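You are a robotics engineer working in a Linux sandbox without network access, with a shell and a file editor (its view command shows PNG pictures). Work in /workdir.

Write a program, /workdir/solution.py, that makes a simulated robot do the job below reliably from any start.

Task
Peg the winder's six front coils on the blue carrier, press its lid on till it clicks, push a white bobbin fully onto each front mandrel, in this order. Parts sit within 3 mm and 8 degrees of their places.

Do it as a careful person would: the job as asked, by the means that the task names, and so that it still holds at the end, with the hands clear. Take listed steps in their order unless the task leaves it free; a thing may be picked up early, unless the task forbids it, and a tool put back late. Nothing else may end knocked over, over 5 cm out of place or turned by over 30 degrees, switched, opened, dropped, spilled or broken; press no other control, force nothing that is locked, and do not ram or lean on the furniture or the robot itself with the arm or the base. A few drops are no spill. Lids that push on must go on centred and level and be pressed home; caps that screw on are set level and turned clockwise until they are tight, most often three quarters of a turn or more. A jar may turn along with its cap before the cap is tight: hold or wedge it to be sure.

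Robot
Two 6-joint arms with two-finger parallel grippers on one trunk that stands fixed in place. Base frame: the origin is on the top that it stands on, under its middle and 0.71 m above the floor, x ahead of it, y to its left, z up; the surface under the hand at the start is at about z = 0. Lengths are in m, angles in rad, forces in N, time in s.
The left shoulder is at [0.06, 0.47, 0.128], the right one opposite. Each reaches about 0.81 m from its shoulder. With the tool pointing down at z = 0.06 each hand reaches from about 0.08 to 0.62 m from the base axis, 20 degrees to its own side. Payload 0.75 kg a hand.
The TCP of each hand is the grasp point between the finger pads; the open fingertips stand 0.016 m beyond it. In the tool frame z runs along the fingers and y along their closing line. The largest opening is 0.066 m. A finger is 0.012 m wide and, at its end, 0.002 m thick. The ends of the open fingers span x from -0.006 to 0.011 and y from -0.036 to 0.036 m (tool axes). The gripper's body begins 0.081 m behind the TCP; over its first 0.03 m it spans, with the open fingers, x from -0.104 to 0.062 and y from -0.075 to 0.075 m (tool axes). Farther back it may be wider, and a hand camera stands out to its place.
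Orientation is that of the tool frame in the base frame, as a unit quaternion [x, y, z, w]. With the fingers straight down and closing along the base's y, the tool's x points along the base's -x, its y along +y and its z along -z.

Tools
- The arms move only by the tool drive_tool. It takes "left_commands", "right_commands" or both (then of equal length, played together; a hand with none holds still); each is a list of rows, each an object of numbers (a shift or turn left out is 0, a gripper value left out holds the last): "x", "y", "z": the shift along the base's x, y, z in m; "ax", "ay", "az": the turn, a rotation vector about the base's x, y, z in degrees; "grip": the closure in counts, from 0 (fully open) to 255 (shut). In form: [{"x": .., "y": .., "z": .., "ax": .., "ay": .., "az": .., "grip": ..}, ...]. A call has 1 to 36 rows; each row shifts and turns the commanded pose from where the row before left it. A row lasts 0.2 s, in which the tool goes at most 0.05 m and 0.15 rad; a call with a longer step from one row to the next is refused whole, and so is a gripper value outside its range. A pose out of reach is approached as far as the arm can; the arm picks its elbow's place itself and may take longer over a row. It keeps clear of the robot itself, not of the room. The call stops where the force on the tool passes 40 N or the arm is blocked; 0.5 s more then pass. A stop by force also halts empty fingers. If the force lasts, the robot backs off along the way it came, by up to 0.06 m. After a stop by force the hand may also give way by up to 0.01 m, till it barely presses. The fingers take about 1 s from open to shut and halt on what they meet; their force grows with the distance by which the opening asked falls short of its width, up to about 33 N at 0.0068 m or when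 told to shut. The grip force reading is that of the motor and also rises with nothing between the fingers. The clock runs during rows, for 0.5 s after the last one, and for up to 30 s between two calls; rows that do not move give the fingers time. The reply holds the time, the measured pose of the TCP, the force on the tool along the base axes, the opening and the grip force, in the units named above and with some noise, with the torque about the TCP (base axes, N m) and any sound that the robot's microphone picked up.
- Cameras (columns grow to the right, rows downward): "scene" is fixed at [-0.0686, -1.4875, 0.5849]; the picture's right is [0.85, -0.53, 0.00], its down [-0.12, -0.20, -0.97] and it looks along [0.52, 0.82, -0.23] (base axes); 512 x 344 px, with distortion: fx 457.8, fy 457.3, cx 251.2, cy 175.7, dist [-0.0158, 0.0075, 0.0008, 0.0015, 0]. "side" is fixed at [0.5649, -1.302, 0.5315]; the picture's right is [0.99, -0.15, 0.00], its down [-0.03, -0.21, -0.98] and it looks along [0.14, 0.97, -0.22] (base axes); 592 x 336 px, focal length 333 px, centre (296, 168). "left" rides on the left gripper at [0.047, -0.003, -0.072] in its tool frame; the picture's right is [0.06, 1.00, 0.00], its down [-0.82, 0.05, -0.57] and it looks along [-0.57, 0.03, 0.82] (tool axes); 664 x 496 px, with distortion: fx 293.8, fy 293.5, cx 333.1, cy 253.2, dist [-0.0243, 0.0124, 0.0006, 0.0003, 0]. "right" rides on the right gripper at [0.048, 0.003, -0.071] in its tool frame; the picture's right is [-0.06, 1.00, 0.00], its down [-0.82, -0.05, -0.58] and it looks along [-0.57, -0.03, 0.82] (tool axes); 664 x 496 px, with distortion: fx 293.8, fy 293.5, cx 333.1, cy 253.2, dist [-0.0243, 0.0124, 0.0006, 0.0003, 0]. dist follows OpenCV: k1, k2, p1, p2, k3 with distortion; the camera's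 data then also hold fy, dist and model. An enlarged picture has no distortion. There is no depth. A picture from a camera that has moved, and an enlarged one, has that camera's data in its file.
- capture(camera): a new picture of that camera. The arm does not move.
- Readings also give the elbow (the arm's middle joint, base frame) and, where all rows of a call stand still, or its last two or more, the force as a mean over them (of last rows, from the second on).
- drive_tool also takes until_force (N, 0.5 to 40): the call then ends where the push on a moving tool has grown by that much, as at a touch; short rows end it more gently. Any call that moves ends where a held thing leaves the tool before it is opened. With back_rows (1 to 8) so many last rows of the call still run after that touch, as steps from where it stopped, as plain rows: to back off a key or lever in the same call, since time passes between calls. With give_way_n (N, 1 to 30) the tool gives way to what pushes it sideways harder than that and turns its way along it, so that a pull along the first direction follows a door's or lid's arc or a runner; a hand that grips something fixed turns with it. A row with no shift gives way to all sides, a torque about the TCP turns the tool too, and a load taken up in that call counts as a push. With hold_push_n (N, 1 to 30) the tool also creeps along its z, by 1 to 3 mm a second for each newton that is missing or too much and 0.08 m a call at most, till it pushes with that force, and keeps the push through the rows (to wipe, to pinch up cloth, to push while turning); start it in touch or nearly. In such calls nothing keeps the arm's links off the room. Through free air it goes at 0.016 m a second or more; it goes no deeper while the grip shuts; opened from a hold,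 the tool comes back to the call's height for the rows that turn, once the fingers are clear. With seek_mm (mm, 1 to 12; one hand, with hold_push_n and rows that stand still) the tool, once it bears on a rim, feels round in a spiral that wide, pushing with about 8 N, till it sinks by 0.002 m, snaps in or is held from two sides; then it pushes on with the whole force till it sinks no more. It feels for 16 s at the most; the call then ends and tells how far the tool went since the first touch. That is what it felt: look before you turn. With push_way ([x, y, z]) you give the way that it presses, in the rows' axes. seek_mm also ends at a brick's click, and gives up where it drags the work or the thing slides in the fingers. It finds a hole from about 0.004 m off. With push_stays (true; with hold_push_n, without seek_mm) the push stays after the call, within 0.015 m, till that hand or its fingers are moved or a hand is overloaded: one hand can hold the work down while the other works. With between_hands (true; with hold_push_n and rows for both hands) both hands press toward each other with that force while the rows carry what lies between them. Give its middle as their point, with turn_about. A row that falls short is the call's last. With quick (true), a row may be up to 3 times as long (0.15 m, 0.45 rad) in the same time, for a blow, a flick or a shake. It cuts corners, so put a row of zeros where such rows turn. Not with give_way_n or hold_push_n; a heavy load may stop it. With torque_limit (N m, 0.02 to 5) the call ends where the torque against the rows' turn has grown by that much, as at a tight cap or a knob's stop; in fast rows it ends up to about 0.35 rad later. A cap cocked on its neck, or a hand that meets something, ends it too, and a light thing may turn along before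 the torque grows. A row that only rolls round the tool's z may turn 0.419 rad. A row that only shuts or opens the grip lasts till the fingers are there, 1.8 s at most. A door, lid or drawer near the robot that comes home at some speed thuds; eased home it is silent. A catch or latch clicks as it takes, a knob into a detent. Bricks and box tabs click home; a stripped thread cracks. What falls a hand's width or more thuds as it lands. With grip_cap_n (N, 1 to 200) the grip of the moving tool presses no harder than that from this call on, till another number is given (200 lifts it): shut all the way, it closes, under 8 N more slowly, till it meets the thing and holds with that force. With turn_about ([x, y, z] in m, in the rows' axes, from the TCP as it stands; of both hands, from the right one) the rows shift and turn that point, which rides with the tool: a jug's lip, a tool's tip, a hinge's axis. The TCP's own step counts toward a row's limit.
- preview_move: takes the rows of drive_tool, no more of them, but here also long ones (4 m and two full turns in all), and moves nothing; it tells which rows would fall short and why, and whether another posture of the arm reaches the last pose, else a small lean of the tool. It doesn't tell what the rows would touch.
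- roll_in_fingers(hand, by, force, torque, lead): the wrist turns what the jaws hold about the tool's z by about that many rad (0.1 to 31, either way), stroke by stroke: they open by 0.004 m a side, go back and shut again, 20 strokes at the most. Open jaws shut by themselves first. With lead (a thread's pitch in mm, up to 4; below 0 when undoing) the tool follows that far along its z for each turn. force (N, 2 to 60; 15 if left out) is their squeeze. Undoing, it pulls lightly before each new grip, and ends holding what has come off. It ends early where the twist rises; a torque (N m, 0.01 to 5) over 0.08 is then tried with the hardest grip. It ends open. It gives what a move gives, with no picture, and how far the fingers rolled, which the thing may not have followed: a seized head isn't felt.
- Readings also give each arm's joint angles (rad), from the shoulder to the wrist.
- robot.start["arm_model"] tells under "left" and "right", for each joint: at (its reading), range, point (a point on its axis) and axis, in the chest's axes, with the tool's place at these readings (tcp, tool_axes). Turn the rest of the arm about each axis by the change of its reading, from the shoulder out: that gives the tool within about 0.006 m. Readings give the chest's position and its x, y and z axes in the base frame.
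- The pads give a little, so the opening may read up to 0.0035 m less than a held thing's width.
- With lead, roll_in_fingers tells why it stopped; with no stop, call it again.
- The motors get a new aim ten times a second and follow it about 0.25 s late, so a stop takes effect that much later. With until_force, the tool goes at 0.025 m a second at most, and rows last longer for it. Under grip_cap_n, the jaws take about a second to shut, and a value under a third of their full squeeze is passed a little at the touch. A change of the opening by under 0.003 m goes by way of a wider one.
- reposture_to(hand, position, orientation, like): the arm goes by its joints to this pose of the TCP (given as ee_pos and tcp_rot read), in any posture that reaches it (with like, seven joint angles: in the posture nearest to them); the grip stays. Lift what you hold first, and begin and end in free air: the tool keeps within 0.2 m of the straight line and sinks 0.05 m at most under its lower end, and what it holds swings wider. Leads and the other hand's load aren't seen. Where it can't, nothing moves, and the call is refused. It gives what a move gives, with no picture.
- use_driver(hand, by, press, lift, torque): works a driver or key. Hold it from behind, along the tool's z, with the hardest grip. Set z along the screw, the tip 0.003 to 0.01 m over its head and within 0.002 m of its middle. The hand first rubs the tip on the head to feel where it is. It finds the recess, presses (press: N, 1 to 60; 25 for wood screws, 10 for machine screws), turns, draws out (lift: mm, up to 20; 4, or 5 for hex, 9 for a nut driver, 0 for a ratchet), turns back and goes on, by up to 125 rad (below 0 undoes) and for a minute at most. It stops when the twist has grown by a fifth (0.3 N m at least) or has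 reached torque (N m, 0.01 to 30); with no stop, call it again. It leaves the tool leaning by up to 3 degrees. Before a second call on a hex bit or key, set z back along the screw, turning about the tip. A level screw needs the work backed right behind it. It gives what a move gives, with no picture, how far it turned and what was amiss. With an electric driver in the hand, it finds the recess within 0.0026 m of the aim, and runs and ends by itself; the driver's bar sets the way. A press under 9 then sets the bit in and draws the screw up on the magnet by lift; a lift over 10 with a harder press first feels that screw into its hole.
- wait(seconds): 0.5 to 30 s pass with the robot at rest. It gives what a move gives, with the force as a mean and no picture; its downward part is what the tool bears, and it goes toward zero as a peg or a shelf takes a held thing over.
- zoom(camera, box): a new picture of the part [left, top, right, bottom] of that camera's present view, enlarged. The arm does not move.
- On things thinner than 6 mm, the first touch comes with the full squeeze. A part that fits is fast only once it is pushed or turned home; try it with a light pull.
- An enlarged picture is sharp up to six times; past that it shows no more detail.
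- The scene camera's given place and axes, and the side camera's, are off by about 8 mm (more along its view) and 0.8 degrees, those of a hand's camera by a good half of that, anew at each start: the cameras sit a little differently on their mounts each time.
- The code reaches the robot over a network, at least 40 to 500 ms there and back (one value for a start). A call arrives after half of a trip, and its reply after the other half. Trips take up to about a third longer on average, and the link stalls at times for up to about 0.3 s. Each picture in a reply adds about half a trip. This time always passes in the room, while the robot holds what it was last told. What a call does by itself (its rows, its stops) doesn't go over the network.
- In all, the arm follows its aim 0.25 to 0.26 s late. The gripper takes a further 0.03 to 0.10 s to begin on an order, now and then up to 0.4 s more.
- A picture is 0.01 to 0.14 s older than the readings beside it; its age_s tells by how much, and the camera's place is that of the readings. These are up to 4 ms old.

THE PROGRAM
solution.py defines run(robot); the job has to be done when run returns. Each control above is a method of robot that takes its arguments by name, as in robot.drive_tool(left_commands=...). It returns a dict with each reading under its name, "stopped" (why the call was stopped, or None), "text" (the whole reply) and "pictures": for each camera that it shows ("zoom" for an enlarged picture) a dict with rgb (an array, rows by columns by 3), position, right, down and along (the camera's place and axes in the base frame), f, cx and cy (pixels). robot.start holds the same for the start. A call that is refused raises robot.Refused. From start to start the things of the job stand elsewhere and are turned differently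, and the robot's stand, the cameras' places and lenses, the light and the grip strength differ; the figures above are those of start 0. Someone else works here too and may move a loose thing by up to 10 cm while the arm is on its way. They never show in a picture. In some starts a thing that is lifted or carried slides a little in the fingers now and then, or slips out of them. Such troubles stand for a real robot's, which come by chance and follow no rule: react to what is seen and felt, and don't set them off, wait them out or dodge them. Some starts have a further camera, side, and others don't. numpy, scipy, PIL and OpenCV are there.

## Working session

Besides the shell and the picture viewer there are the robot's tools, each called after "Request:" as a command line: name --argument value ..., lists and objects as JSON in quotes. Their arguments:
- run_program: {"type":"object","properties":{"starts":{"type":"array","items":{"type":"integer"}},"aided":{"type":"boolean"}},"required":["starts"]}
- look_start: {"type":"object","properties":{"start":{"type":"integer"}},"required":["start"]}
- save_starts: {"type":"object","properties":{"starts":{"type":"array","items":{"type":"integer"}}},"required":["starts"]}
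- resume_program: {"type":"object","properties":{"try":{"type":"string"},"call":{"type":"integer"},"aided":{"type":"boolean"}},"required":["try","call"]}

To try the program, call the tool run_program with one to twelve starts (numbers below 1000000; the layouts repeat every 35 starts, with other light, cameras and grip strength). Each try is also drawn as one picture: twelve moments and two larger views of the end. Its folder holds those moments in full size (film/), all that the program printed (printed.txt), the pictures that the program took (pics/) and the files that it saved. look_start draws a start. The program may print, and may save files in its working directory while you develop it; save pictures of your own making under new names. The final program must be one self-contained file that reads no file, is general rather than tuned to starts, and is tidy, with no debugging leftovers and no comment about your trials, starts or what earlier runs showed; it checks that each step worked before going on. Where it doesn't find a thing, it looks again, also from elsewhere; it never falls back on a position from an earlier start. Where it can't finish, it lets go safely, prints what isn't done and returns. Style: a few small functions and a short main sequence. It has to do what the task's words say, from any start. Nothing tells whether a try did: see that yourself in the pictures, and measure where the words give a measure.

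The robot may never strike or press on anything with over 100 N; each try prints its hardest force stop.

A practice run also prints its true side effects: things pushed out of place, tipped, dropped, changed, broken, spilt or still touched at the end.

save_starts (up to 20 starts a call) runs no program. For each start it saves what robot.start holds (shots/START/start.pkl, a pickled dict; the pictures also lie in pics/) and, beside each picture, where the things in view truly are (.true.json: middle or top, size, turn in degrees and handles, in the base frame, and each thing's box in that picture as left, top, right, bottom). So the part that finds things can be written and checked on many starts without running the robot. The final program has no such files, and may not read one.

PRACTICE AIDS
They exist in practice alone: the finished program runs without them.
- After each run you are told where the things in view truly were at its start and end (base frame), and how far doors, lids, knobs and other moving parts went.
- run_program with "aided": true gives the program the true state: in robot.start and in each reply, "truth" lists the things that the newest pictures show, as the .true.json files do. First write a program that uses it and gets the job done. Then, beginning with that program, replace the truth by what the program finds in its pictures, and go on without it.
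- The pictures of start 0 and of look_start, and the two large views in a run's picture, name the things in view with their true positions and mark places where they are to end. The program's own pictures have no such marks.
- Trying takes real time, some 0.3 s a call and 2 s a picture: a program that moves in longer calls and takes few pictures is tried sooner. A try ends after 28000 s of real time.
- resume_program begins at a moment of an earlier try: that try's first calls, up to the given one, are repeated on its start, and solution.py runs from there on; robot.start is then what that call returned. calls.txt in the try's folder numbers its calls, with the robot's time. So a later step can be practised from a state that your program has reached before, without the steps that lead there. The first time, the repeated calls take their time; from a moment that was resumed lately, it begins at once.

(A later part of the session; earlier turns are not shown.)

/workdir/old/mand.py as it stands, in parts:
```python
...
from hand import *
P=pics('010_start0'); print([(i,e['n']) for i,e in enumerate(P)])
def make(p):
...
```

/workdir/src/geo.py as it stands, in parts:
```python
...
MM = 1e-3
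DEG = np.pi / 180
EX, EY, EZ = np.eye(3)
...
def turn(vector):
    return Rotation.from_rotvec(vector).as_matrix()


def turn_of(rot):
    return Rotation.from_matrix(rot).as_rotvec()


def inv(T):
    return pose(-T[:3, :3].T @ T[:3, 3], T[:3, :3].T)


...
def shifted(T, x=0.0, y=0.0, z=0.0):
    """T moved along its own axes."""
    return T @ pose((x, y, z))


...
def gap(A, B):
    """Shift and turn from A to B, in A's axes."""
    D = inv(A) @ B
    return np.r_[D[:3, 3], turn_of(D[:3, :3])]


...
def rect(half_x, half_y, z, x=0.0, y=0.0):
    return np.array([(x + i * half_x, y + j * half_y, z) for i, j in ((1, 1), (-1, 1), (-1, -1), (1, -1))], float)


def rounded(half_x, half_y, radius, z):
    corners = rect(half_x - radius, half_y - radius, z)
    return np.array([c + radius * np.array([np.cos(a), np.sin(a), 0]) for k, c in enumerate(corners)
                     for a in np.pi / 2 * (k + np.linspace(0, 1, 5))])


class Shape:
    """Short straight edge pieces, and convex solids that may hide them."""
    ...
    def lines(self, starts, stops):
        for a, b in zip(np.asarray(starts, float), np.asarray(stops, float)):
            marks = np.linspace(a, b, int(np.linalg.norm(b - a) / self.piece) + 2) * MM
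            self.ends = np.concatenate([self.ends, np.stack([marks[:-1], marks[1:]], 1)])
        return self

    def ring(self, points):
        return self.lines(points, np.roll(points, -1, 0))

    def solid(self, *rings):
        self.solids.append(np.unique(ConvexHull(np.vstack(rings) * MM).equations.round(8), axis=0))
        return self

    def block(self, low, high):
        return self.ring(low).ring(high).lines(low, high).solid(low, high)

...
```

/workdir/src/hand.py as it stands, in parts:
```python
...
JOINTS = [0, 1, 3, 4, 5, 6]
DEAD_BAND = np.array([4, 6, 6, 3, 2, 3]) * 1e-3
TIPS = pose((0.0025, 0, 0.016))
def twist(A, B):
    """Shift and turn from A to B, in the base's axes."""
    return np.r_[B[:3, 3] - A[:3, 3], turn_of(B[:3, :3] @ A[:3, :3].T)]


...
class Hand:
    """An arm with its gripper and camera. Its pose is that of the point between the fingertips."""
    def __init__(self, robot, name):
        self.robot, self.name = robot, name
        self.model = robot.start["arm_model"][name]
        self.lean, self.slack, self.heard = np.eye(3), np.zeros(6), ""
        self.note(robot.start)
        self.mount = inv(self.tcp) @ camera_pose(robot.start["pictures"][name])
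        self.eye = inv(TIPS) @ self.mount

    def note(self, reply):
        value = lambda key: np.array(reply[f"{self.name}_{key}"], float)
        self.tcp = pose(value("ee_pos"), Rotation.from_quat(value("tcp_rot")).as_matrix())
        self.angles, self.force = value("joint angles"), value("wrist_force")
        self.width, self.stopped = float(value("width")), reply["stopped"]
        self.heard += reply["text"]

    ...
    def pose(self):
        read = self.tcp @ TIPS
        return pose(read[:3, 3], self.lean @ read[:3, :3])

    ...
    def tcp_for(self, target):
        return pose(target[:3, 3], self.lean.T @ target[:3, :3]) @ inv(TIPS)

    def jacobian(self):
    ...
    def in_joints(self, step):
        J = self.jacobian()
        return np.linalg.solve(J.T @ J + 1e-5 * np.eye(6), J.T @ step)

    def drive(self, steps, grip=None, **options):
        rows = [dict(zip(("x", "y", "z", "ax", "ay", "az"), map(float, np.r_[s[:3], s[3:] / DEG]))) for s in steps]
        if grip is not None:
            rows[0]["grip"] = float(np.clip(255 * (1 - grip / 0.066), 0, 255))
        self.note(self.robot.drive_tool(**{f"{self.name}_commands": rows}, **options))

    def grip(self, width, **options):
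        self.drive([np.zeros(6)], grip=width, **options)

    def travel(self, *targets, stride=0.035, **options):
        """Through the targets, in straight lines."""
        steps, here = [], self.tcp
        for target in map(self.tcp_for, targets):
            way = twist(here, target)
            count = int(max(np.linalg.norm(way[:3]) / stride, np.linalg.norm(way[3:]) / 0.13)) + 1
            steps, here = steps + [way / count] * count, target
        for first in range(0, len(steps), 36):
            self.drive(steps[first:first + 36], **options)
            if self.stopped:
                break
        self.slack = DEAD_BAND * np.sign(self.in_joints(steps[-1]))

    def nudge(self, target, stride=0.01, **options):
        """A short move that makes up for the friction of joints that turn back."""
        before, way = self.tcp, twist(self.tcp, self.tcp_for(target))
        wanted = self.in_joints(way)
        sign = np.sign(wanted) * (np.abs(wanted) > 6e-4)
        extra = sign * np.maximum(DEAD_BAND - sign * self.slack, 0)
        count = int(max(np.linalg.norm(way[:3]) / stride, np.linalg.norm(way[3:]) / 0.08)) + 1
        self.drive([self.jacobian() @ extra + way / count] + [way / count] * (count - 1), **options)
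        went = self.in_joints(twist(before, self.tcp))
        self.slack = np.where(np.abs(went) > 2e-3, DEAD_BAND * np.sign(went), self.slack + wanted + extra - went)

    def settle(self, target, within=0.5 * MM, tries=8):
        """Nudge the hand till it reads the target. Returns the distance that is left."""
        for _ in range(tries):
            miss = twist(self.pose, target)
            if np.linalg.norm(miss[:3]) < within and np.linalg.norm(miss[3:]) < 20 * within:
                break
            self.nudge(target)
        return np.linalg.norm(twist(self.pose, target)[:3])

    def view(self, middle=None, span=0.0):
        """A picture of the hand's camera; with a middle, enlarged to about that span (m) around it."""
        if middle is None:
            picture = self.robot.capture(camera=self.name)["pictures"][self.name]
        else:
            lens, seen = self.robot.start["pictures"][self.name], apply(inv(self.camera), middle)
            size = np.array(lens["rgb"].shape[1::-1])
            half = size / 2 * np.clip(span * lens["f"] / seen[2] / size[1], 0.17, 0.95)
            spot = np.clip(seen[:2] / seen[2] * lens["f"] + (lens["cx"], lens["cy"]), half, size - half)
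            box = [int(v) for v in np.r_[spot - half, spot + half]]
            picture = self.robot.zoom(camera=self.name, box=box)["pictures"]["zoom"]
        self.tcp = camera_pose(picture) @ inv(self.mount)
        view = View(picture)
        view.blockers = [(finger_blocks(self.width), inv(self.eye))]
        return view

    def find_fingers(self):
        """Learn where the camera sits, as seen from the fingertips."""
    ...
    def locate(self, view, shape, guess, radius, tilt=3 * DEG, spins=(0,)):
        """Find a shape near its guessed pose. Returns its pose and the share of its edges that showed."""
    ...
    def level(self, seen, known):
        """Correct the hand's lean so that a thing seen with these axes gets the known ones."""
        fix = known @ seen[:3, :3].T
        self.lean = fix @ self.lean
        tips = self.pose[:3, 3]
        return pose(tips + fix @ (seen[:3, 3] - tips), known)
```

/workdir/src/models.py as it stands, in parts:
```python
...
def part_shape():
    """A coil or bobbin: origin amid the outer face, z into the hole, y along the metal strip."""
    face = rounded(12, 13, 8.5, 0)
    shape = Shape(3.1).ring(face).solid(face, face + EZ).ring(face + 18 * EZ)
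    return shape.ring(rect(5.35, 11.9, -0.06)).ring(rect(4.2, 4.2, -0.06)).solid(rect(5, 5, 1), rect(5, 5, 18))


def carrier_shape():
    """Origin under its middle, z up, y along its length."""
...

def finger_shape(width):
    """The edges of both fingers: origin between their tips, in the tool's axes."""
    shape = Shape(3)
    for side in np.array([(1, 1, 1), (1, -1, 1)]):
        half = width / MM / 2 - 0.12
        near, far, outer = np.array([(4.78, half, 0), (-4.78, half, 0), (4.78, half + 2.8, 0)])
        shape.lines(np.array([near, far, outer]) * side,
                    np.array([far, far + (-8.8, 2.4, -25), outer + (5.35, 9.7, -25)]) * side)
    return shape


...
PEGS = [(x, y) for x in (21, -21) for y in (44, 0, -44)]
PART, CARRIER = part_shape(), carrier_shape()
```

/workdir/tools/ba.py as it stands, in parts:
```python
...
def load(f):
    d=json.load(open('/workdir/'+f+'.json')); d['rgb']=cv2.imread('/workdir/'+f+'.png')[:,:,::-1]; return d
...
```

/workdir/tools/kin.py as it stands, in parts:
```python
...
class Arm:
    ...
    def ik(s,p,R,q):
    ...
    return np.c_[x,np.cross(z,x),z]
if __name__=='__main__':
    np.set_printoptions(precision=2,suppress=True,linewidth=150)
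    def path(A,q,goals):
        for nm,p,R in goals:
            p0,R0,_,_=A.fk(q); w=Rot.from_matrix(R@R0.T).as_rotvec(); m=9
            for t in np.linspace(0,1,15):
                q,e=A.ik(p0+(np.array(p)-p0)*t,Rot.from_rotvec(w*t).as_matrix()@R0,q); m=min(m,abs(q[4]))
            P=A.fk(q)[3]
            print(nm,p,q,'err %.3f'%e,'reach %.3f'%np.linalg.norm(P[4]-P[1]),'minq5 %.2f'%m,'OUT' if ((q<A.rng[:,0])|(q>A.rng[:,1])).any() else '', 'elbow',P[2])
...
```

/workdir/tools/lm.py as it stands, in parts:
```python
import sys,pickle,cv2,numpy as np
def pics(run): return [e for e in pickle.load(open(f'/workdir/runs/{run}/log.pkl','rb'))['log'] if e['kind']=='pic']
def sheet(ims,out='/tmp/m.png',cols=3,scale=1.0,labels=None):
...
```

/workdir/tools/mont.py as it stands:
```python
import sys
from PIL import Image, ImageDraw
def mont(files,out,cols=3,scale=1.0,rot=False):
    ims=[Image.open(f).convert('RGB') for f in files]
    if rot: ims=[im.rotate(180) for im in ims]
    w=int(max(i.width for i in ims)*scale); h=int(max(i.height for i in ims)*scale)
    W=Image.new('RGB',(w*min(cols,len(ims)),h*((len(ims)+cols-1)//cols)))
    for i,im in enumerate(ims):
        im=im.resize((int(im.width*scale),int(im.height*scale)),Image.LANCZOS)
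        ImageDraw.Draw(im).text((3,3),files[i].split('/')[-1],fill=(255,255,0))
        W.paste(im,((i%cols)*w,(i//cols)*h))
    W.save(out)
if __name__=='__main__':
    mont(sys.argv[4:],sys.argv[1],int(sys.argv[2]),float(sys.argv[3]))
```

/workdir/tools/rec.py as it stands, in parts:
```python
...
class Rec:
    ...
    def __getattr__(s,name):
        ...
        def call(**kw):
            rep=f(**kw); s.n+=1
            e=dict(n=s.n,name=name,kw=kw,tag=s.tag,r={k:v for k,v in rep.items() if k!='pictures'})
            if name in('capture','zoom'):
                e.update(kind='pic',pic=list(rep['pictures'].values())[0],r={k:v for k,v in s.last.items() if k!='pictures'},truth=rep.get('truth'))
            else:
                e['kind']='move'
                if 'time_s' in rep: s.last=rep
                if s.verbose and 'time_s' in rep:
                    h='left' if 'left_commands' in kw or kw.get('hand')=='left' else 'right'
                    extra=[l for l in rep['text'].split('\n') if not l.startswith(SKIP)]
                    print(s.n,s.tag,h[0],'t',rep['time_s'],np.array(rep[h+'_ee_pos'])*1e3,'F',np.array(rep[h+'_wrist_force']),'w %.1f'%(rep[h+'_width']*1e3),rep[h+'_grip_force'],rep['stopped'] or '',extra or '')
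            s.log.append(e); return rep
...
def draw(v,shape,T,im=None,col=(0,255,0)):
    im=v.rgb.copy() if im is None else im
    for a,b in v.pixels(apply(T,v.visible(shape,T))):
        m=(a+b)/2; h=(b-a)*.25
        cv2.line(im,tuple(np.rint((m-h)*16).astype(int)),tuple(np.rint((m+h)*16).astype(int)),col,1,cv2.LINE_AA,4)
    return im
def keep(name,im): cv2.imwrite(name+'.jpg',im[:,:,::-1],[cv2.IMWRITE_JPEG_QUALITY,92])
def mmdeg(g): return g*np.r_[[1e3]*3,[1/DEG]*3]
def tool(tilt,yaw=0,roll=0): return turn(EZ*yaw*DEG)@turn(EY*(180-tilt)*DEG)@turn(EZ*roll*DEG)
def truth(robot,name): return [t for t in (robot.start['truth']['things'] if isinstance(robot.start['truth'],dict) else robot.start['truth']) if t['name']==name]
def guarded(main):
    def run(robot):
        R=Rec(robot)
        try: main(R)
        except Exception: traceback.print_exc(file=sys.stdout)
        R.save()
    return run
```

View /tmp/m.png

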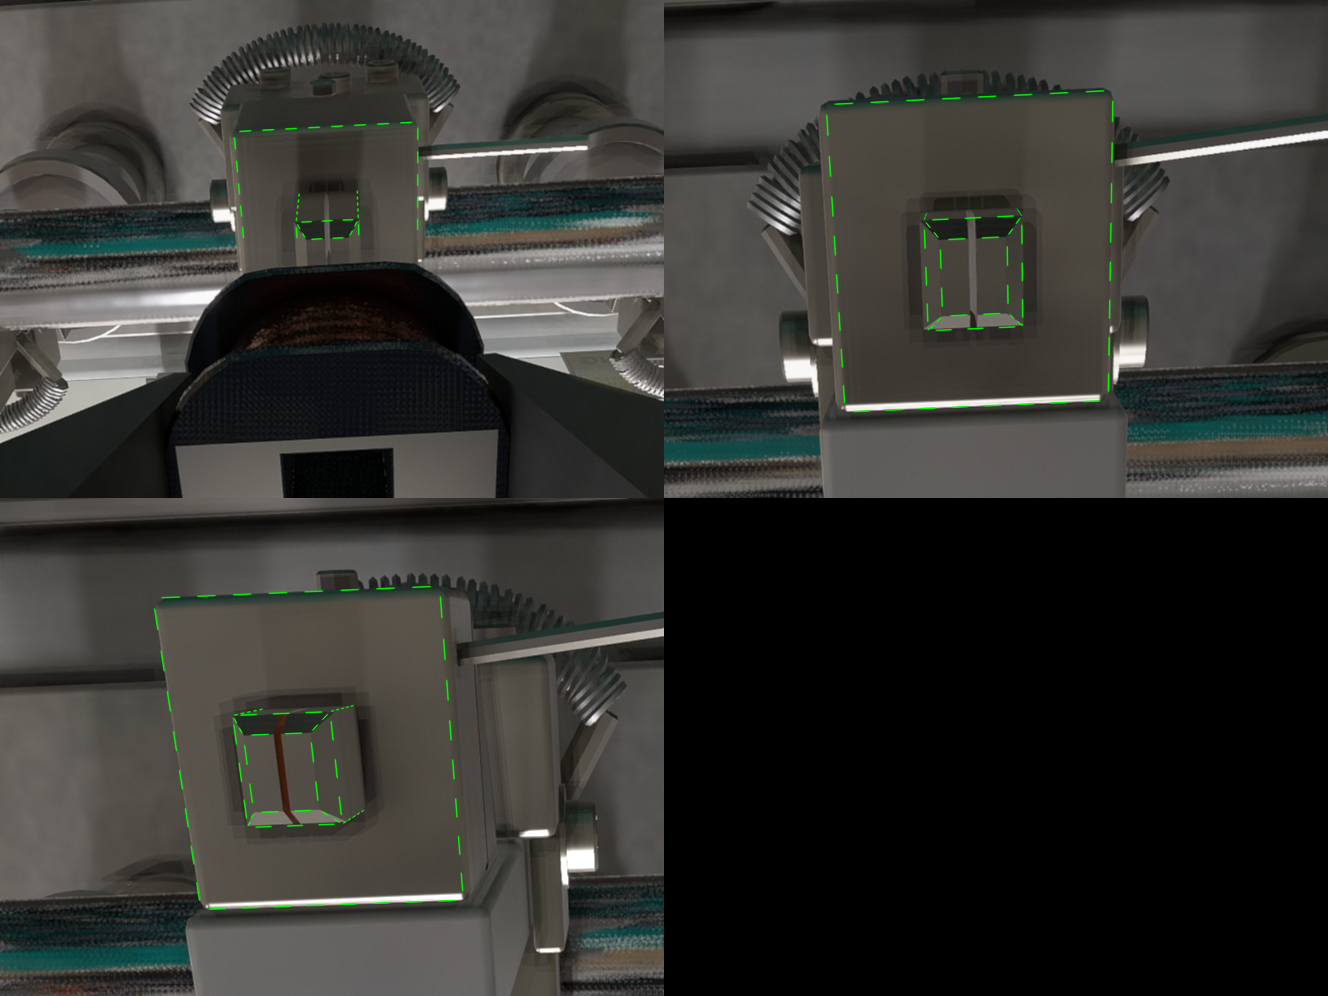

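```bash
cd /workdir && python - <<'E'
import re
s=open('src/hand.py').read()
a=s.index('    def travel('); b=s.index('    def view(')
s=s[:a]+'''    def travel(self, *targets, stride=0.035, **options):
        """Through the targets, in straight lines."""
        steps, here = [], self.tcp
        for target in map(self.tcp_for, targets):
            way = twist(here, target)
            count = int(max(np.linalg.norm(way[:3]) / stride, np.linalg.norm(way[3:]) / 0.13)) + 1
            steps, here = steps + [way / count] * count, target
        for first in range(0, len(steps), 36):
            self.drive(steps[first:first + 36], **options)
            if self.stopped:
                break

    def push(self, way, stride=0.003, **options):
        """A slow straight move, counted from the pose that was last commanded."""
        count = int(np.linalg.norm(way) / stride) + 1
        self.drive([np.r_[way / count, 0, 0, 0]] * count, **options)

    def approach(self, target, axis, within=0.6 * MM, tries=6):
        """Run up to the target along the axis till the reading is on it, so that no joint has to turn back later."""
        joints = self.in_joints(np.r_[axis * 0.008, 0, 0, 0])
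        lead = self.jacobian() @ (np.sign(joints) * np.maximum(np.abs(joints), DEAD_BAND))
        lead[:3] += axis * max(0.008 - lead[:3] @ axis, 0)
        for k in range(tries + 1):
            miss = twist(self.pose, target)
            short, beside = miss[:3] @ axis, np.linalg.norm(np.cross(miss[:3], axis))
            if k == tries or k and beside < within and abs(short) < 1.5 * MM and np.linalg.norm(miss[3:]) < 1.2 * DEG:
                return beside
            way = twist(self.tcp, self.tcp_for(target)) * (1 if k < 2 else 0.7) - lead
            count = int(max(np.linalg.norm(way[:3]) / 0.025, np.linalg.norm(way[3:]) / 0.13)) + 1
            self.drive([way / count] * count + [np.zeros(6)] + [lead / 3] * 3)

'''+s[b:]
s=s.replace("DEAD_BAND = np.array([4, 6, 6, 3, 2, 3]) * 1e-3","DEAD_BAND = np.array([14, 20, 24, 10, 8, 12]) * 1e-3")
s=s.replace('self.lean, self.slack, self.heard = np.eye(3), np.zeros(6), ""','self.lean, self.heard = np.eye(3), ""')
open('src/hand.py','w').write(s)
s=open('src/models.py').read()
s=s.replace('''def finger_shape(''','''def mandrel_shape():
    """A bare mandrel on its holder, in the axes of a part that sits on it."""
    tip, neck, foot = rect(2.65, 2.65, 4), rect(3.93, 3.93, 6.5), rect(3.93, 3.93, 19)
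    return Shape(2.5).ring(rect(11.7, 12, 19.3, 0.3)).ring(tip).ring(neck).lines(neck, foot).solid(tip, neck, foot)


def lid_shape():
    """The lid's handle: origin under the middle of the lid, z up, y along its length."""
    return Shape(3).block(rect(6, 20, 33), rect(6, 20, 47))


def finger_shape(''').replace("PART, CARRIER = part_shape(), carrier_shape()","PART, CARRIER, MANDREL, LID = part_shape(), carrier_shape(), mandrel_shape(), lid_shape()\nPART_ROOM = Shape(3).solid(rounded(12, 13, 8.5, 0), rounded(12, 13, 8.5, 19))")
open('src/models.py','w').write(s)
E
cat > tools/exp.py <<'E'
from rec import *
from hand import *
AX=tool(90); DOWN=tool(0)
def flat(S):
    return turn(EZ*np.arctan2(-S[0,1],S[1,1]))
class X:
    def __init__(s,R): s.R=R; s.k=0
    def look(s,h,shape,P,rad,span,known,tag,blockers=(),middle=None,spins=(0,)):
        v=h.view(P[:3,3] if middle is None else middle,span+2*rad); v.blockers+=[(b,inv(h.camera)@T) for b,T in blockers]
        S,sh=h.locate(v,shape,P,rad,spins=np.array(spins)*DEG)
        s.k+=1; keep('v%02d_%s'%(s.k,tag),draw(v,shape,inv(h.camera)@S))
        Q=S if known is None else h.level(S,known(S)); print('  look',s.k,tag,'share %.2f'%sh,mmdeg(gap(P,S)),'lean',turn_of(h.lean)/DEG,Q[:3,3]*1e3); return Q
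    def take(s,h,P,known,depth=.011):
        R=s.R; R.tag='take'; ax=P[:3,2]
        P=s.look(h,PART,P,.02,.04,known,'far',spins=(-6,-3,0,3,6))
        h.travel(shifted(P,z=-.02),grip=.035)
        P=s.look(h,PART,P,.005,.035,known,'near')
        h.approach(shifted(P,z=-.004),ax,within=.001)
        h.push(ax*((shifted(P,z=depth)[:3,3]-h.pose[:3,3])@ax)); print('  miss',mmdeg(gap(shifted(P,z=depth),h.pose)))
        h.grip(0); H=inv(h.pose)@P
        R.tag='pull'; h.push(-ax*.032,stride=.004)
        S=s.look(h,PART,h.pose@H,.005,.03,None,'held'); H=inv(h.pose)@S; print('  H',mmdeg(gap(np.eye(4),H)))
        return P,H
    def seat(s,C,k): return C@pose(np.r_[PEGS[k],30]*MM,DOWN)
    def peg(s,h,H,C,k,full):
        R=s.R; R.tag='peg'
        bl=lambda C:[(PART_ROOM,h.pose@H)]+[(PART_ROOM,s.seat(C,j)) for j in full]
        h.travel(shifted(s.seat(C,k),z=-.05)@inv(H))
        C=s.look(h,CARRIER,C,.02,.09,flat,'car',bl(C),spins=(-4,-2,0,2,4))
        h.travel(shifted(s.seat(C,k),z=-.028)@inv(H))
        H=inv(h.pose)@s.look(h,PART,h.pose@H,.005,.03,None,'held')
        C=s.look(h,CARRIER,C,.004,.08,flat,'car',bl(C),middle=s.seat(C,k)[:3,3]-[.015,0,.01])
        h.approach(shifted(s.seat(C,k),z=-.019)@inv(H),-EZ)
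        C=s.look(h,CARRIER,C,.004,.08,flat,'car',bl(C),middle=s.seat(C,k)[:3,3]-[.015,0,.01])
        rep=lambda:print('  part off seat',mmdeg(gap(s.seat(C,k),h.pose@H)))
        rep()
        for i in range(4): h.push(-EZ*.0055); rep()
        h.grip(.033); h.push(EZ*.03,stride=.006)
        s.look(h,PART,s.seat(C,k),.005,.04,None,'pegged')
        return C
E
cat > solution.py <<'E'
import sys; sys.path.insert(0,'/workdir/tools')
from exp import *
def main(R):
    x=X(R); h=Hand(R,'right'); l=Hand(R,'left')
    cs=sorted([t['centre'] for t in truth(R,'wound coil') if t['centre'][0]<.5],key=lambda c:c[1]); X0=cs[0][0]
    t=truth(R,'blue coil carrier')[0]; C=pose(t['centre'][:2]+[0],turn(EZ*(t['yaw']+90)*DEG))
    up=lambda y:pose([X0-.17,y,.14],DOWN)
    full=[]
    for hand,ci,k in ((l,5,0),(l,4,3),(h,2,2),(h,0,5)):
        c=np.array(cs[ci]); P=pose(c-EX*.0095,AX)
        if not full or ci==2: hand.travel(pose([.27,hand.pose[1,3]*.6+c[1]*.4,.32],tool(45)),shifted(P,z=-.04),grip=.04); print('fingers',hand.find_fingers())
        else: hand.travel(up(c[1]*.7),shifted(P,z=-.04),grip=.04)
        P,H=x.take(hand,P,lambda S:AX)
        hand.travel(shifted(P,z=-.05),up(c[1]*.7),up(C[1,3]-.04))
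        x.peg(hand,H,C,k,full); full.append(k)
        hand.travel(up(C[1,3]))
        if ci==4: l.travel(pose([.25,.3,.25],DOWN))
run=guarded(main)
E
```

```text
(no output)
```

Request:
run_program --starts '[0]' --aided true

```text
start 0: the program ran to its end; ended at 181 s after 122 calls; force stops 3, the hardest at 61 N; side effects: none; picture: runs/012_start0/film.png
truly, at the start (base frame, m): blue coil carrier middle [0.235, 0.048, 0.013], turned -88.0 degrees; wound coil middle [0.398, 0.074, 0.227], turned -90.0 degrees; wound coil middle [0.398, -0.026, 0.227], turned -90.0 degrees; wound coil middle [0.398, -0.126, 0.227], turned -90.0 degrees; wound coil middle [0.398, -0.226, 0.227], turned -90.0 degrees; wound coil middle [0.398, -0.326, 0.227], turned -90.0 degrees; wound coil middle [0.398, -0.426, 0.227], turned -90.0 degrees; clear carrier lid middle [0.233, -0.118, 0.024], turned -101.0 degrees; wound coil middle [0.635, 0.074, 0.297], turned -90.0 degrees; wound coil middle [0.635, -0.026, 0.297], turned -90.0 degrees; wound coil middle [0.635, -0.126, 0.297], turned -90.0 degrees; wound coil middle [0.635, -0.226, 0.297], turned -90.0 degrees; wound coil middle [0.635, -0.326, 0.297], turned -90.0 degrees; wound coil middle [0.635, -0.426, 0.297], turned -90.0 degrees; white bobbin middle [0.26, -0.381, 0.019], turned -91.0 degrees; white bobbin middle [0.259, -0.425, 0.019], turned -91.0 degrees
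truly, at the end (base frame, m): blue coil carrier middle [0.234, 0.05, 0.013], turned -88.0 degrees; wound coil middle [0.254, 0.095, 0.021], turned -88.0 degrees; wound coil middle [0.212, 0.094, 0.021], turned -89.0 degrees; wound coil middle [0.396, -0.126, 0.234], turned -90.0 degrees; wound coil middle [0.257, 0.007, 0.021], turned -88.0 degrees; wound coil middle [0.396, -0.326, 0.234], turned -90.0 degrees; wound coil middle [0.215, 0.005, 0.021], turned -88.0 degrees; clear carrier lid middle [0.233, -0.118, 0.024], turned -101.0 degrees; wound coil middle [0.637, 0.074, 0.29], turned -90.0 degrees; wound coil middle [0.637, -0.026, 0.29], turned -90.0 degrees; wound coil middle [0.637, -0.126, 0.29], turned -90.0 degrees; wound coil middle [0.637, -0.226, 0.29], turned -90.0 degrees; wound coil middle [0.637, -0.326, 0.29], turned -90.0 degrees; wound coil middle [0.637, -0.426, 0.29], turned -90.0 degrees; white bobbin middle [0.26, -0.381, 0.019], turned -91.0 degrees; white bobbin middle [0.259, -0.425, 0.019], turned -91.0 degrees
sed its limit at 61 N (the readings are from after the stop); the commanded pose is now the measured one ['stops so far: 3, the hardest at 61 N', 'stopped in row 2 (right hand): the force on the tool passed its limit at 61 N (the readings are from after the stop); the commanded pose is now the measured one']
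106 peg r t 160.2 [223.4  -4.1  82.2] F [-1.4 -4.9 -1.2] w 23.5 32.7  ['stops so far: 3, the hardest at 61 N']
  look 28 car share 0.66 [ 6.7 -3.9  0.6 -2.4 -2.3  0.5] lean [ 2.  -0.8  0.5] [239.1  46.9   1.6]
108 peg r t 162.2 [224.    2.7  65.5] F [-1.8 -5.3 -1. ] w 23.5 32.7  ['stops so far: 3, the hardest at 61 N']
  look 29 held share 0.80 [-0.8  0.3 -0.1  1.4 -0.5  0.5] lean [ 2.  -0.8  0.5] [220.5   2.2  59.8]
  look 30 car share 0.73 [-0.1 -0.5 -2.1 -2.5  0.4 -0.4] lean [ 4.5 -1.1  0.5] [239.3  48.5   1.5]
111 peg r t 165.4 [226.7   9.   60.7] F [1.4 0.8 1.1] w 23.5 33.3  ['stops so far: 3, the hardest at 61 N']
112 peg r t 167.1 [224.3   4.5  55.7] F [0.3 0.2 1.3] w 23.5 32.8  ['stops so far: 3, the hardest at 61 N']
113 peg r t 168.9 [223.7   5.2  55.3] F [1.1 0.5 1. ] w 23.5 32.9  ['stops so far: 3, the hardest at 61 N']
  look 31 car share 0.73 [-0.1 -0.7 -0.4 -0.2  0.2 -0.1] lean [ 4.7 -1.3  0.5] [239.3  47.9   1.4]
  part off seat [ -0.2   0.8 -18.6  -0.1  -0.1  -0.2]
115 peg r t 170.8 [223.1   4.   50.7] F [1.  1.  1.1] w 23.5 32.9  ['stops so far: 3, the hardest at 61 N']
  part off seat [  0.5  -0.2 -13.7  -0.1  -0.2  -0.1]
116 peg r t 171.9 [223.1   4.2  46. ] F [-0.5  0.2  2.1] w 23.5 33.1  ['stops so far: 3, the hardest at 61 N']
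  part off seat [ 0.4 -0.  -9.  -0.1 -0.2 -0.2]
117 peg r t 173.1 [223.3   4.3  40.1] F [1.2 0.6 1.1] w 23.5 33.2  ['stops so far: 3, the hardest at 61 N']
  part off seat [ 0.2  0.1 -3.1 -0.1 -0.2 -0.2]
118 peg r t 174.3 [222.9   4.6  36.1] F [0.8 0.8 4.9] w 23.5 33.1  ['stops so far: 3, the hardest at 61 N']
  part off seat [ 0.6  0.4  0.9 -0.3 -0.3 -0.2]
119 peg r t 176.3 [223.    4.9  36. ] F [ 1.   1.3 -0.5] w 33.2 0.0  ['stops so far: 3, the hardest at 61 N']
120 peg r t 178.3 [221.   -0.3  46.4] F [ 0.4 -0.3 -3.3] w 33.2 0.6  ['stops so far: 3, the hardest at 61 N']
  look 32 pegged share 0.85 [ 1.  -1.5  0.  -6.7  0.2 -0.5] lean [ 4.7 -1.3  0.5] [218.9   1.6  31.3]
122 peg r t 180.5 [230.2  50.  156.9] F [ 0.  -1.9  0.5] w 33.3 0.0  ['right hand out of reach, approached as far as the arm can: row 4 (row 4: the arm is stretched; short by 0.011 m and 0.0 rad)', 'stops so far: 3, the hardest at 61 N']
```

```bash
cd /workdir && cat runs/012_start0/printed.txt
```

```text
1  l t 3.7 [330.5  74.9 224.8] F [-1.4  2.7  1.2] w 39.9 0.1  
fingers 0.9545454545454546
  look 1 far share 0.71 [ -8.7 -22.2 -11.2  -0.4  -0.6  -3.8] lean [ 3.8  0.6 -0.4] [377.3  50.7 233.9]
4 take l t 6.0 [341.   50.3 237.4] F [0.  3.6 1.1] w 35.0 0.0  
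  look 2 near share 0.73 [-1.5  1.9  2.8  2.9 -1.   0.8] lean [2.9 1.7 2.4] [379.9  53.8 235. ]
6 take l t 8.3 [359.4  55.8 234.2] F [-1.2  1.6 -0.7] w 35.0 0.0  
7 take l t 10.1 [359.   54.8 237.8] F [-0.5  3.1 -0.5] w 35.0 0.0  
8 take l t 12.1 [373.1  55.3 240.3] F [-1.9  3.4  0.7] w 35.0 0.0  
  miss [-3.3  0.7 -1.8 -0.1 -0.2 -0.5]
9 take l t 13.2 [373.6  54.8 240.3] F [-0.9  2.5  0. ] w 22.9 33.2  
10 pull l t 15.8 [363.5  54.5 240.6] F [ 20.8 -16.8   0.2] w 22.9 33.0  
  look 3 held share 0.79 [ 1.7  0.3 -3.6  2.6  0.8  1.1] lean [2.9 1.7 2.4] [366.3  53.8 233.7]
  H [  3.2   0.1 -11.5   2.5   1.    1.4]
12 pull l t 20.5 [213.4  12.2 158.5] F [-1.8  4.8  0.1] w 22.9 32.4  
13 peg l t 22.1 [257.9  89.4  81.3] F [ 1.7 -3.6  1. ] w 22.9 33.2  
  look 4 car share 0.68 [ 6.4 -0.1 -5.1  3.6 -1.9  2.5] lean [-0.8  3.4  2.4] [239.5  43.7  -1.8]
15 peg l t 24.3 [261.6  92.4  68.1] F [-0.1  2.   0.7] w 22.9 33.7  
  look 5 held share 0.80 [-0.5  0.1  0.3 -0.4 -0.4 -0.5] lean [-0.8  3.4  2.4] [257.4  92.5  63.1]
  look 6 car share 0.77 [ 0.5 -0.8  0.5  0.8  0.1 -0. ] lean [-1.6  3.3  2.3] [240.2  42.2  -0.6]
18 peg l t 27.2 [264.8  84.7  60.3] F [ 3.4 -3.4 11.2] w 22.9 32.9  
19 peg l t 29.0 [260.   88.3  49.2] F [0.8 0.  1.1] w 22.9 33.8  
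20 peg l t 30.8 [261.7  88.6  50.2] F [ 0.5 -1.5  0.9] w 22.9 32.9  
21 peg l t 32.6 [261.4  88.2  51.7] F [ 0.8 -0.9  0.5] w 22.9 32.8  
22 peg l t 34.4 [261.1  86.7  53.6] F [-0.1  0.   1. ] w 22.9 33.5  
23 peg l t 36.2 [262.1  88.2  52.5] F [ 0.7 -1.4  0.4] w 22.9 32.6  
  look 7 car share 0.80 [-0.4  0.5 -1.4  0.7  0.3  0.1] lean [-2.3  3.   2.3] [240.   42.2  -1.5]
  part off seat [ -0.    0.8 -18.7   0.8  -0.    0.1]
25 peg l t 38.1 [261.6  89.   48.1] F [0.1 1.1 1.2] w 22.9 33.2  
  part off seat [ -0.    1.8 -14.7   0.8   0.    0.2]
26 peg l t 39.2 [261.8  88.3  44.8] F [0.  0.4 1.8] w 22.9 33.2  
  part off seat [ -0.2   1.1 -11.4   0.7  -0.1   0.3]
27 peg l t 40.4 [261.8  87.7  38.9] F [ 0.  -2.   2.1] w 22.9 32.8  
  part off seat [-0.1  0.5 -5.5  0.9 -0.2  0.3]
28 peg l t 41.6 [261.6  88.2  34.2] F [-0.5 -0.3  2.2] w 22.9 32.8  
  part off seat [ 0.   1.  -0.8  0.9 -0.2  0.3]
29 peg l t 42.8 [261.4  87.8  33. ] F [-0.2  0.4  1.6] w 33.3 0.1  
30 peg l t 44.8 [259.1  92.5  48.8] F [ 0.1 -0.2 -2.2] w 33.3 0.0  
  look 8 pegged share 0.89 [-0.1  2.2  1.1  1.9  1.2 -0.5] lean [-2.3  3.   2.3] [257.3  89.9  27.4]
32 peg l t 46.9 [232.2  43.2 157.4] F [-0.5  1.1 -1. ] w 33.3 0.0  
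33 peg l t 50.7 [329.8 -30.5 236.2] F [0.3 0.  0.8] w 40.3 0.0  
  look 9 far share 0.95 [ -8.9 -19.7 -12.1   1.5   0.6  -4.4] lean [2.1 2.2 4. ] [376.7 -45.1 235.2]
35 take l t 52.8 [340.6 -42.8 235.8] F [-1.6  4.1  0.7] w 35.2 0.1  
  look 10 near share 0.72 [-0.6  0.7 -0.  -0.3 -0.4 -0. ] lean [2.1 2.6 3.7] [376.7 -44.5 235.6]
37 take l t 55.1 [356.3 -41.7 238.2] F [-0.9  5.4 -0.1] w 35.2 0.1  
38 take l t 56.9 [356.5 -42.6 237.9] F [-1.6  5.1 -0.4] w 35.2 0.1  
39 take l t 58.8 [371.2 -43.2 237.8] F [-0.8  5.2 -0.3] w 35.2 0.1  
  miss [-0.4  0.2 -0.4 -0.2  0.  -0.2]
40 take l t 60.2 [370.9 -43.7 238.7] F [-1.6  5.2  0.5] w 23.0 33.1  
41 pull l t 62.8 [365.  -43.7 238.2] F [ 19.6 -23.    4.1] w 23.0 32.7  
  look 11 held share 0.84 [-0.1 -0.5 -1.5  1.1  0.1  0.6] lean [2.1 2.6 3.7] [369.3 -44.9 235.3]
  H [ -0.2   0.1 -10.7   1.1   0.5   0.6]
43 pull l t 64.5 [354.8 -41.3 239.7] F [-1.1  1.8 -1.5] w 23.6 32.5 stopped in row 3 (left hand): the force on the tool passed its limit at 44 N (the readings are from after the stop); the commanded pose is now the measured one ['stops so far: 1, the hardest at 44 N', 'stopped in row 3 (left hand): the force on the tool passed its limit at 44 N (the readings are from after the stop); the commanded pose is now the measured one']
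44 peg l t 67.9 [216.3  91.8  87. ] F [ 1.8 -4.5  0.5] w 23.2 33.1  ['stops so far: 1, the hardest at 44 N']
  look 12 car share 0.74 [ 7.   1.8 -1.8  2.9 -2.6  4.6] lean [-0.9  5.   3.6] [239.   46.2  -0.6]
46 peg l t 69.9 [215.4  88.9  72.2] F [0.8 0.  0.8] w 23.2 32.8  ['stops so far: 1, the hardest at 44 N']
  look 13 held share 0.87 [ 0.1 -0.3  0.6  3.1  0.9 -1.7] lean [-0.9  5.   3.6] [214.5  88.8  66.1]
  look 14 car share 0.72 [-0.6 -0.7 -2.   1.3  2.3 -0.2] lean [-2.   2.7  3.5] [240.9  44.5  -0.7]
49 peg l t 72.8 [218.2  85.1  53.4] F [-0.3  0.6  0.4] w 23.2 33.1  ['stops so far: 1, the hardest at 44 N']
50 peg l t 74.6 [216.1  85.   52.4] F [ 0.4 -1.5  0.3] w 23.2 32.9  ['stops so far: 1, the hardest at 44 N']
51 peg l t 76.4 [216.8  86.3  53.3] F [ 1.  -1.4  0.8] w 23.2 32.5  ['stops so far: 1, the hardest at 44 N']
52 peg l t 78.2 [217.6  85.1  55.3] F [ 0.2 -1.3  0.8] w 23.1 32.7  ['stops so far: 1, the hardest at 44 N']
53 peg l t 79.9 [215.3  86.   53.7] F [ 1.  -1.1  0.4] w 23.1 33.4  ['stops so far: 1, the hardest at 44 N']
54 peg l t 81.7 [215.8  85.2  54.3] F [ 0.  -0.1  1.2] w 23.1 33.3  ['stops so far: 1, the hardest at 44 N']
  look 15 car share 0.71 [ 1.   0.8 -2.2  1.4  1.   0.4] lean [-3.3  1.6  3.5] [242.5  44.4  -1.4]
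  part off seat [  2.    1.6 -19.8   1.2  -1.2   0.5]
56 peg l t 83.5 [216.   85.   50.7] F [0.4 0.5 0.5] w 23.1 32.5  ['stops so far: 1, the hardest at 44 N']
  part off seat [  2.    0.6 -16.1   1.3  -1.2   0.6]
57 peg l t 84.6 [216.1  84.3  46.9] F [ 0.8 -0.4  8.6] w 23.1 32.8  ['stops so far: 1, the hardest at 44 N']
  part off seat [  2.   -0.2 -12.3   1.5  -1.2   0.6]
58 peg l t 85.8 [216.2  84.   46.8] F [ 0.   1.4 16.8] w 23.2 33.0  ['stops so far: 1, the hardest at 44 N']
  part off seat [  1.9  -0.5 -12.2   1.7  -1.3   0.6]
59 peg l t 87.0 [216.4  82.7  46.7] F [-1.7  3.2 22.3] w 23.2 32.7  ['stops so far: 1, the hardest at 44 N']
  part off seat [  1.9  -1.9 -12.    2.3  -1.4   0.6]
60 peg l t 88.2 [215.6  84.5  33.8] F [-0.1 -0.5  1.7] w 33.2 0.0  ['stops so far: 1, the hardest at 44 N']
61 peg l t 90.2 [214.1  88.6  50.9] F [ 0.2 -1.  -2.4] w 33.2 0.1  ['stops so far: 1, the hardest at 44 N']
  look 16 pegged share 0.87 [ 0.5  1.9  1.   3.2 -0.1  1.6] lean [-3.3  1.6  3.5] [215.7  87.5  27.6]
63 peg l t 92.3 [228.1  43.9 163.3] F [-1.4  3.8 -0.8] w 33.2 0.1  ['stops so far: 1, the hardest at 44 N']
64 peg l t 94.7 [254.8 292.  268.1] F [ 2.4 -2.   1.6] w 33.2 0.0  ['stops so far: 1, the hardest at 44 N']
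65 peg r t 98.3 [ 329.2 -225.8  229.5] F [-1.2  1.1  0.9] w 39.9 0.0  ['stops so far: 1, the hardest at 44 N']
fingers 1.0
  look 17 far share 0.93 [-5.9 -1.7  4.8  0.4 -0.6  0.6] lean [-0.6  0.6  0.4] [ 393.4 -227.3  232.4]
68 take r t 100.7 [ 357.9 -232.   232.3] F [-1.8 -3.2  0.1] w 34.9 0.1  ['stops so far: 1, the hardest at 44 N']
  look 18 near share 0.73 [ 0.3  0.1 -0.8  0.2  0.8  0.1] lean [-0.7 -0.2  0.6] [ 392.5 -227.2  232.4]
70 take r t 103.0 [ 373.  -227.4  233.3] F [-2.  -2.2 -0.7] w 34.9 0.0  ['stops so far: 1, the hardest at 44 N']
71 take r t 104.8 [ 372.6 -227.6  234.9] F [-2.  -2.4  0.5] w 34.9 0.0  ['stops so far: 1, the hardest at 44 N']
72 take r t 106.6 [ 387.  -226.3  234.5] F [-2.7 -2.5  0.6] w 34.9 0.0  ['stops so far: 1, the hardest at 44 N']
  miss [ 0.5  0.7 -0.5  0.1  0.3 -0. ]
73 take r t 107.9 [ 387.9 -227.   234.5] F [-3.2 -3.   0. ] w 23.6 33.1  ['stops so far: 1, the hardest at 44 N']
74 pull r t 110.5 [ 359.4 -222.1  236.8] F [ 1.5  3.5 -1.4] w 23.6 33.0  ['stops so far: 1, the hardest at 44 N']
  look 19 held share 0.80 [ 0.9 -0.8 -0.4 -0.5 -0.8 -0.1] lean [-0.7 -0.2  0.6] [ 363.6 -223.1  233.7]
  H [-1.  -0.  -9.7 -0.9 -1.2 -0.2]
76 pull r t 115.6 [228.8   1.2 154.1] F [-1.7 -6.6 -2.5] w 23.5 32.7  ['stops so far: 1, the hardest at 44 N']
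77 peg r t 117.0 [259.4  10.   91.4] F [1.5 1.5 0.5] w 23.5 32.3  ['stops so far: 1, the hardest at 44 N']
  look 20 car share 0.70 [ 2.2 -4.1 -0.3 -1.8  0.8  0.5] lean [ 1.2 -0.9  0.6] [238.3  46.4   0.6]
79 peg r t 119.3 [260.    3.   63.6] F [0.2 0.7 0.9] w 23.5 32.6  ['stops so far: 1, the hardest at 44 N']
  look 21 held share 0.86 [ 0.1 -0.1 -0.3  1.2  0.5  0.2] lean [ 1.2 -0.9  0.6] [258.    2.5  57.7]
  look 22 car share 0.81 [-0.2 -0.1  0.1  0.  -0.5  0.1] lean [ 1.2 -0.4  0.6] [237.7  46.3   0.9]
82 peg r t 122.1 [263.6   3.4  52.4] F [0.9 3.7 0.2] w 23.5 32.7  ['stops so far: 1, the hardest at 44 N']
83 peg r t 123.9 [262.    3.7  53.4] F [1.6 4.3 0.1] w 23.5 32.4  ['stops so far: 1, the hardest at 44 N']
84 peg r t 125.9 [262.4   2.4  55.6] F [-0.9  0.1  0.8] w 23.5 33.2  ['stops so far: 1, the hardest at 44 N']
85 peg r t 127.6 [263.5   4.7  58.1] F [0.5 4.4 0.5] w 23.5 33.1  ['stops so far: 1, the hardest at 44 N']
86 peg r t 129.4 [262.8   4.1  57.1] F [0.6 2.8 0.3] w 23.5 33.1  ['stops so far: 1, the hardest at 44 N']
  look 23 car share 0.80 [-0.  -0.3 -0.1 -1.1 -0.1  0. ] lean [ 2.3 -0.3  0.6] [237.6  46.7   1.7]
  part off seat [ -0.4  -0.3 -19.   -1.3   0.1   0.1]
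88 peg r t 131.2 [262.8   4.5  55.2] F [1.3 0.4 1.6] w 23.5 33.0  ['stops so far: 1, the hardest at 44 N']
  part off seat [ -0.5   0.2 -17.6  -1.5  -0.1   0. ]
89 peg r t 132.4 [263.1   4.5  50.4] F [0.1 0.9 1.2] w 23.5 32.7  ['stops so far: 1, the hardest at 44 N']
  part off seat [ -0.8   0.2 -12.8  -1.7  -0.1   0. ]
90 peg r t 133.6 [263.    4.2  45. ] F [0.  0.5 1. ] w 23.5 33.3  ['stops so far: 1, the hardest at 44 N']
  part off seat [-0.7 -0.2 -7.4 -1.4 -0.1  0.1]
91 peg r t 134.8 [263.2   4.1  39.6] F [0.1 1.5 1.7] w 23.5 33.0  ['stops so far: 1, the hardest at 44 N']
  part off seat [-0.9 -0.3 -2.  -1.4 -0.1  0.1]
92 peg r t 135.9 [261.8   4.1  38.7] F [-0.2  1.   1.2] w 33.5 0.2  ['stops so far: 1, the hardest at 44 N']
93 peg r t 137.9 [260.3  -0.5  49.9] F [ 0.1 -0.1 -1.5] w 33.5 0.0  ['stops so far: 1, the hardest at 44 N']
  look 24 pegged share 0.87 [-0.6 -0.7  1.6 -1.6  1.4 -0. ] lean [ 2.3 -0.3  0.6] [261.2   3.   30.1]
95 peg r t 140.1 [236.5  52.3 171.9] F [-1.  -4.7 -0.3] w 33.5 0.2  ['stops so far: 1, the hardest at 44 N']
96 peg r t 145.8 [ 331.5 -425.4  237.1] F [0.  1.2 1.2] w 40.4 0.2  ['stops so far: 1, the hardest at 44 N']
  look 25 far share 0.96 [-13.8  -2.2   3.2  -0.3   2.8   2.5] lean [-0.3 -3.   0.3] [ 391.3 -428.1  243.1]
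98 take r t 147.5 [ 353.2 -429.9  237.6] F [-2.5  0.2 -0.4] w 35.4 0.0  ['stops so far: 1, the hardest at 44 N']
  look 26 near share 0.74 [ 1.9  0.2 -0.3  0.3  0.2  0.1] lean [-0.3 -3.2  0.6] [ 391.  -427.8  241.3]
100 take r t 149.8 [ 370.6 -427.7  244.6] F [-2.  -1.  -0.6] w 35.4 0.0  ['stops so far: 1, the hardest at 44 N']
101 take r t 151.8 [ 385.9 -425.2  244.5] F [-3.  -0.1 -0.6] w 35.4 0.0  ['stops so far: 1, the hardest at 44 N']
  miss [ 0.3  2.5 -0.3 -0.2  0.3 -0.1]
102 take r t 153.0 [ 386.2 -427.1  244.9] F [-1.9 -0.9 -0.8] w 23.5 33.2  ['stops so far: 1, the hardest at 44 N']
103 pull r t 154.9 [ 379.  -427.3  255.8] F [-9.8 -1.7  1.6] w 23.5 33.0 stopped in row 6 (right hand): the force on the tool passed its limit at 43 N (the readings are from after the stop); the commanded pose is now the measured one ['stops so far: 2, the hardest at 44 N', 'stopped in row 6 (right hand): the force on the tool passed its limit at 43 N (the readings are from after the stop); the commanded pose is now the measured one']
  look 27 held share 0.82 [ 1.9  0.4  0.2 -0.5  0.7  0. ] lean [-0.3 -3.2  0.6] [ 384.1 -427.7  250.4]
  H [  1.6   0.  -10.2  -0.8   0.3  -0.3]
105 pull r t 156.6 [ 372.7 -427.4  259.3] F [-19.1  -2.1   2. ] w 23.5 32.9 stopped in row 2 (right hand): the force on the tool passed its limit at 61 N (the readings are from after the stop); the commanded pose is now the measured one ['stops so far: 3, the hardest at 61 N', 'stopped in row 2 (right hand): the force on the tool passed its limit at 61 N (the readings are from after the stop); the commanded pose is now the measured one']
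106 peg r t 160.2 [223.4  -4.1  82.2] F [-1.4 -4.9 -1.2] w 23.5 32.7  ['stops so far: 3, the hardest at 61 N']
  look 28 car share 0.66 [ 6.7 -3.9  0.6 -2.4 -2.3  0.5] lean [ 2.  -0.8  0.5] [239.1  46.9   1.6]
108 peg r t 162.2 [224.    2.7  65.5] F [-1.8 -5.3 -1. ] w 23.5 32.7  ['stops so far: 3, the hardest at 61 N']
  look 29 held share 0.80 [-0.8  0.3 -0.1  1.4 -0.5  0.5] lean [ 2.  -0.8  0.5] [220.5   2.2  59.8]
  look 30 car share 0.73 [-0.1 -0.5 -2.1 -2.5  0.4 -0.4] lean [ 4.5 -1.1  0.5] [239.3  48.5   1.5]
111 peg r t 165.4 [226.7   9.   60.7] F [1.4 0.8 1.1] w 23.5 33.3  ['stops so far: 3, the hardest at 61 N']
112 peg r t 167.1 [224.3   4.5  55.7] F [0.3 0.2 1.3] w 23.5 32.8  ['stops so far: 3, the hardest at 61 N']
113 peg r t 168.9 [223.7   5.2  55.3] F [1.1 0.5 1. ] w 23.5 32.9  ['stops so far: 3, the hardest at 61 N']
  look 31 car share 0.73 [-0.1 -0.7 -0.4 -0.2  0.2 -0.1] lean [ 4.7 -1.3  0.5] [239.3  47.9   1.4]
  part off seat [ -0.2   0.8 -18.6  -0.1  -0.1  -0.2]
115 peg r t 170.8 [223.1   4.   50.7] F [1.  1.  1.1] w 23.5 32.9  ['stops so far: 3, the hardest at 61 N']
  part off seat [  0.5  -0.2 -13.7  -0.1  -0.2  -0.1]
116 peg r t 171.9 [223.1   4.2  46. ] F [-0.5  0.2  2.1] w 23.5 33.1  ['stops so far: 3, the hardest at 61 N']
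  part off seat [ 0.4 -0.  -9.  -0.1 -0.2 -0.2]
117 peg r t 173.1 [223.3   4.3  40.1] F [1.2 0.6 1.1] w 23.5 33.2  ['stops so far: 3, the hardest at 61 N']
  part off seat [ 0.2  0.1 -3.1 -0.1 -0.2 -0.2]
118 peg r t 174.3 [222.9   4.6  36.1] F [0.8 0.8 4.9] w 23.5 33.1  ['stops so far: 3, the hardest at 61 N']
  part off seat [ 0.6  0.4  0.9 -0.3 -0.3 -0.2]
119 peg r t 176.3 [223.    4.9  36. ] F [ 1.   1.3 -0.5] w 33.2 0.0  ['stops so far: 3, the hardest at 61 N']
120 peg r t 178.3 [221.   -0.3  46.4] F [ 0.4 -0.3 -3.3] w 33.2 0.6  ['stops so far: 3, the hardest at 61 N']
  look 32 pegged share 0.85 [ 1.  -1.5  0.  -6.7  0.2 -0.5] lean [ 4.7 -1.3  0.5] [218.9   1.6  31.3]
122 peg r t 180.5 [230.2  50.  156.9] F [ 0.  -1.9  0.5] w 33.3 0.0  ['right hand out of reach, approached as far as the arm can: row 4 (row 4: the arm is stretched; short by 0.011 m and 0.0 rad)', 'stops so far: 3, the hardest at 61 N']
```

```bash
cd /workdir/runs/012_start0; python ../../tools/mont.py /tmp/a.png 3 0.8 v04* v06* v07* v12* v14* v15* v13* v16* v01*; cd /workdir; cat > old/stiff.py <<'E'
import sys; sys.path.insert(0,'/workdir/tools')
from rec import *
from hand import *
from kin import Arm
import matplotlib; matplotlib.use('Agg'); import matplotlib.pyplot as plt
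def series(run,n):
    D=pickle.load(open(f'/workdir/runs/{run}/log.pkl','rb'))
    class R: start=D['start']
    h=Hand(R,n); A=Arm(D['start']['arm_model'][n]); cmd=h.tcp.copy(); out=[]
    for e in D['log']:
        if e['kind']!='move' or n+'_commands' not in e['kw']: continue
        for r in e['kw'][n+'_commands']:
            cmd=pose(cmd[:3,3]+[r.get(k,0) for k in 'xyz'],turn(np.array([r.get(k,0) for k in('ax','ay','az')])*DEG)@cmd[:3,:3])
        h.note(e['r'])
        if h.stopped or 'out of reach' in e['r']['text']: break
        q=h.angles[JOINTS]; qm=A.ik(h.tcp[:3,3],h.tcp[:3,:3],q)[0]; qc=A.ik(cmd[:3,3],cmd[:3,:3],qm)[0]
        tau=-h.jacobian().T@np.r_[e['r'][n+'_wrist_force'],e['r'][n+'_wrist_torque']]
        out.append((q,qc-qm,tau))
    return np.array(out)
if __name__=='__main__':
    f,ax=plt.subplots(2,3,figsize=(15,9))
    for run,n in (('010_start0','right'),('011_start0','right'),('012_start0','left'),('012_start0','right')):
        S=series(run,n)
        for j,a in enumerate(ax.flat): a.plot(S[:,1,j]*1e3,S[:,2,j],'.',label=run+n); a.grid(True); a.set_title(j)
    a.legend(); plt.tight_layout(); plt.savefig('/tmp/b.png',dpi=80)
E
python old/stiff.py
```

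```text
Traceback (most recent call last):
  File "/workdir/old/stiff.py", line 5, in <module>
    import matplotlib; matplotlib.use('Agg'); import matplotlib.pyplot as plt
    ^^^^^^^^^^^^^^^^^
ModuleNotFoundError: No module named 'matplotlib'
```

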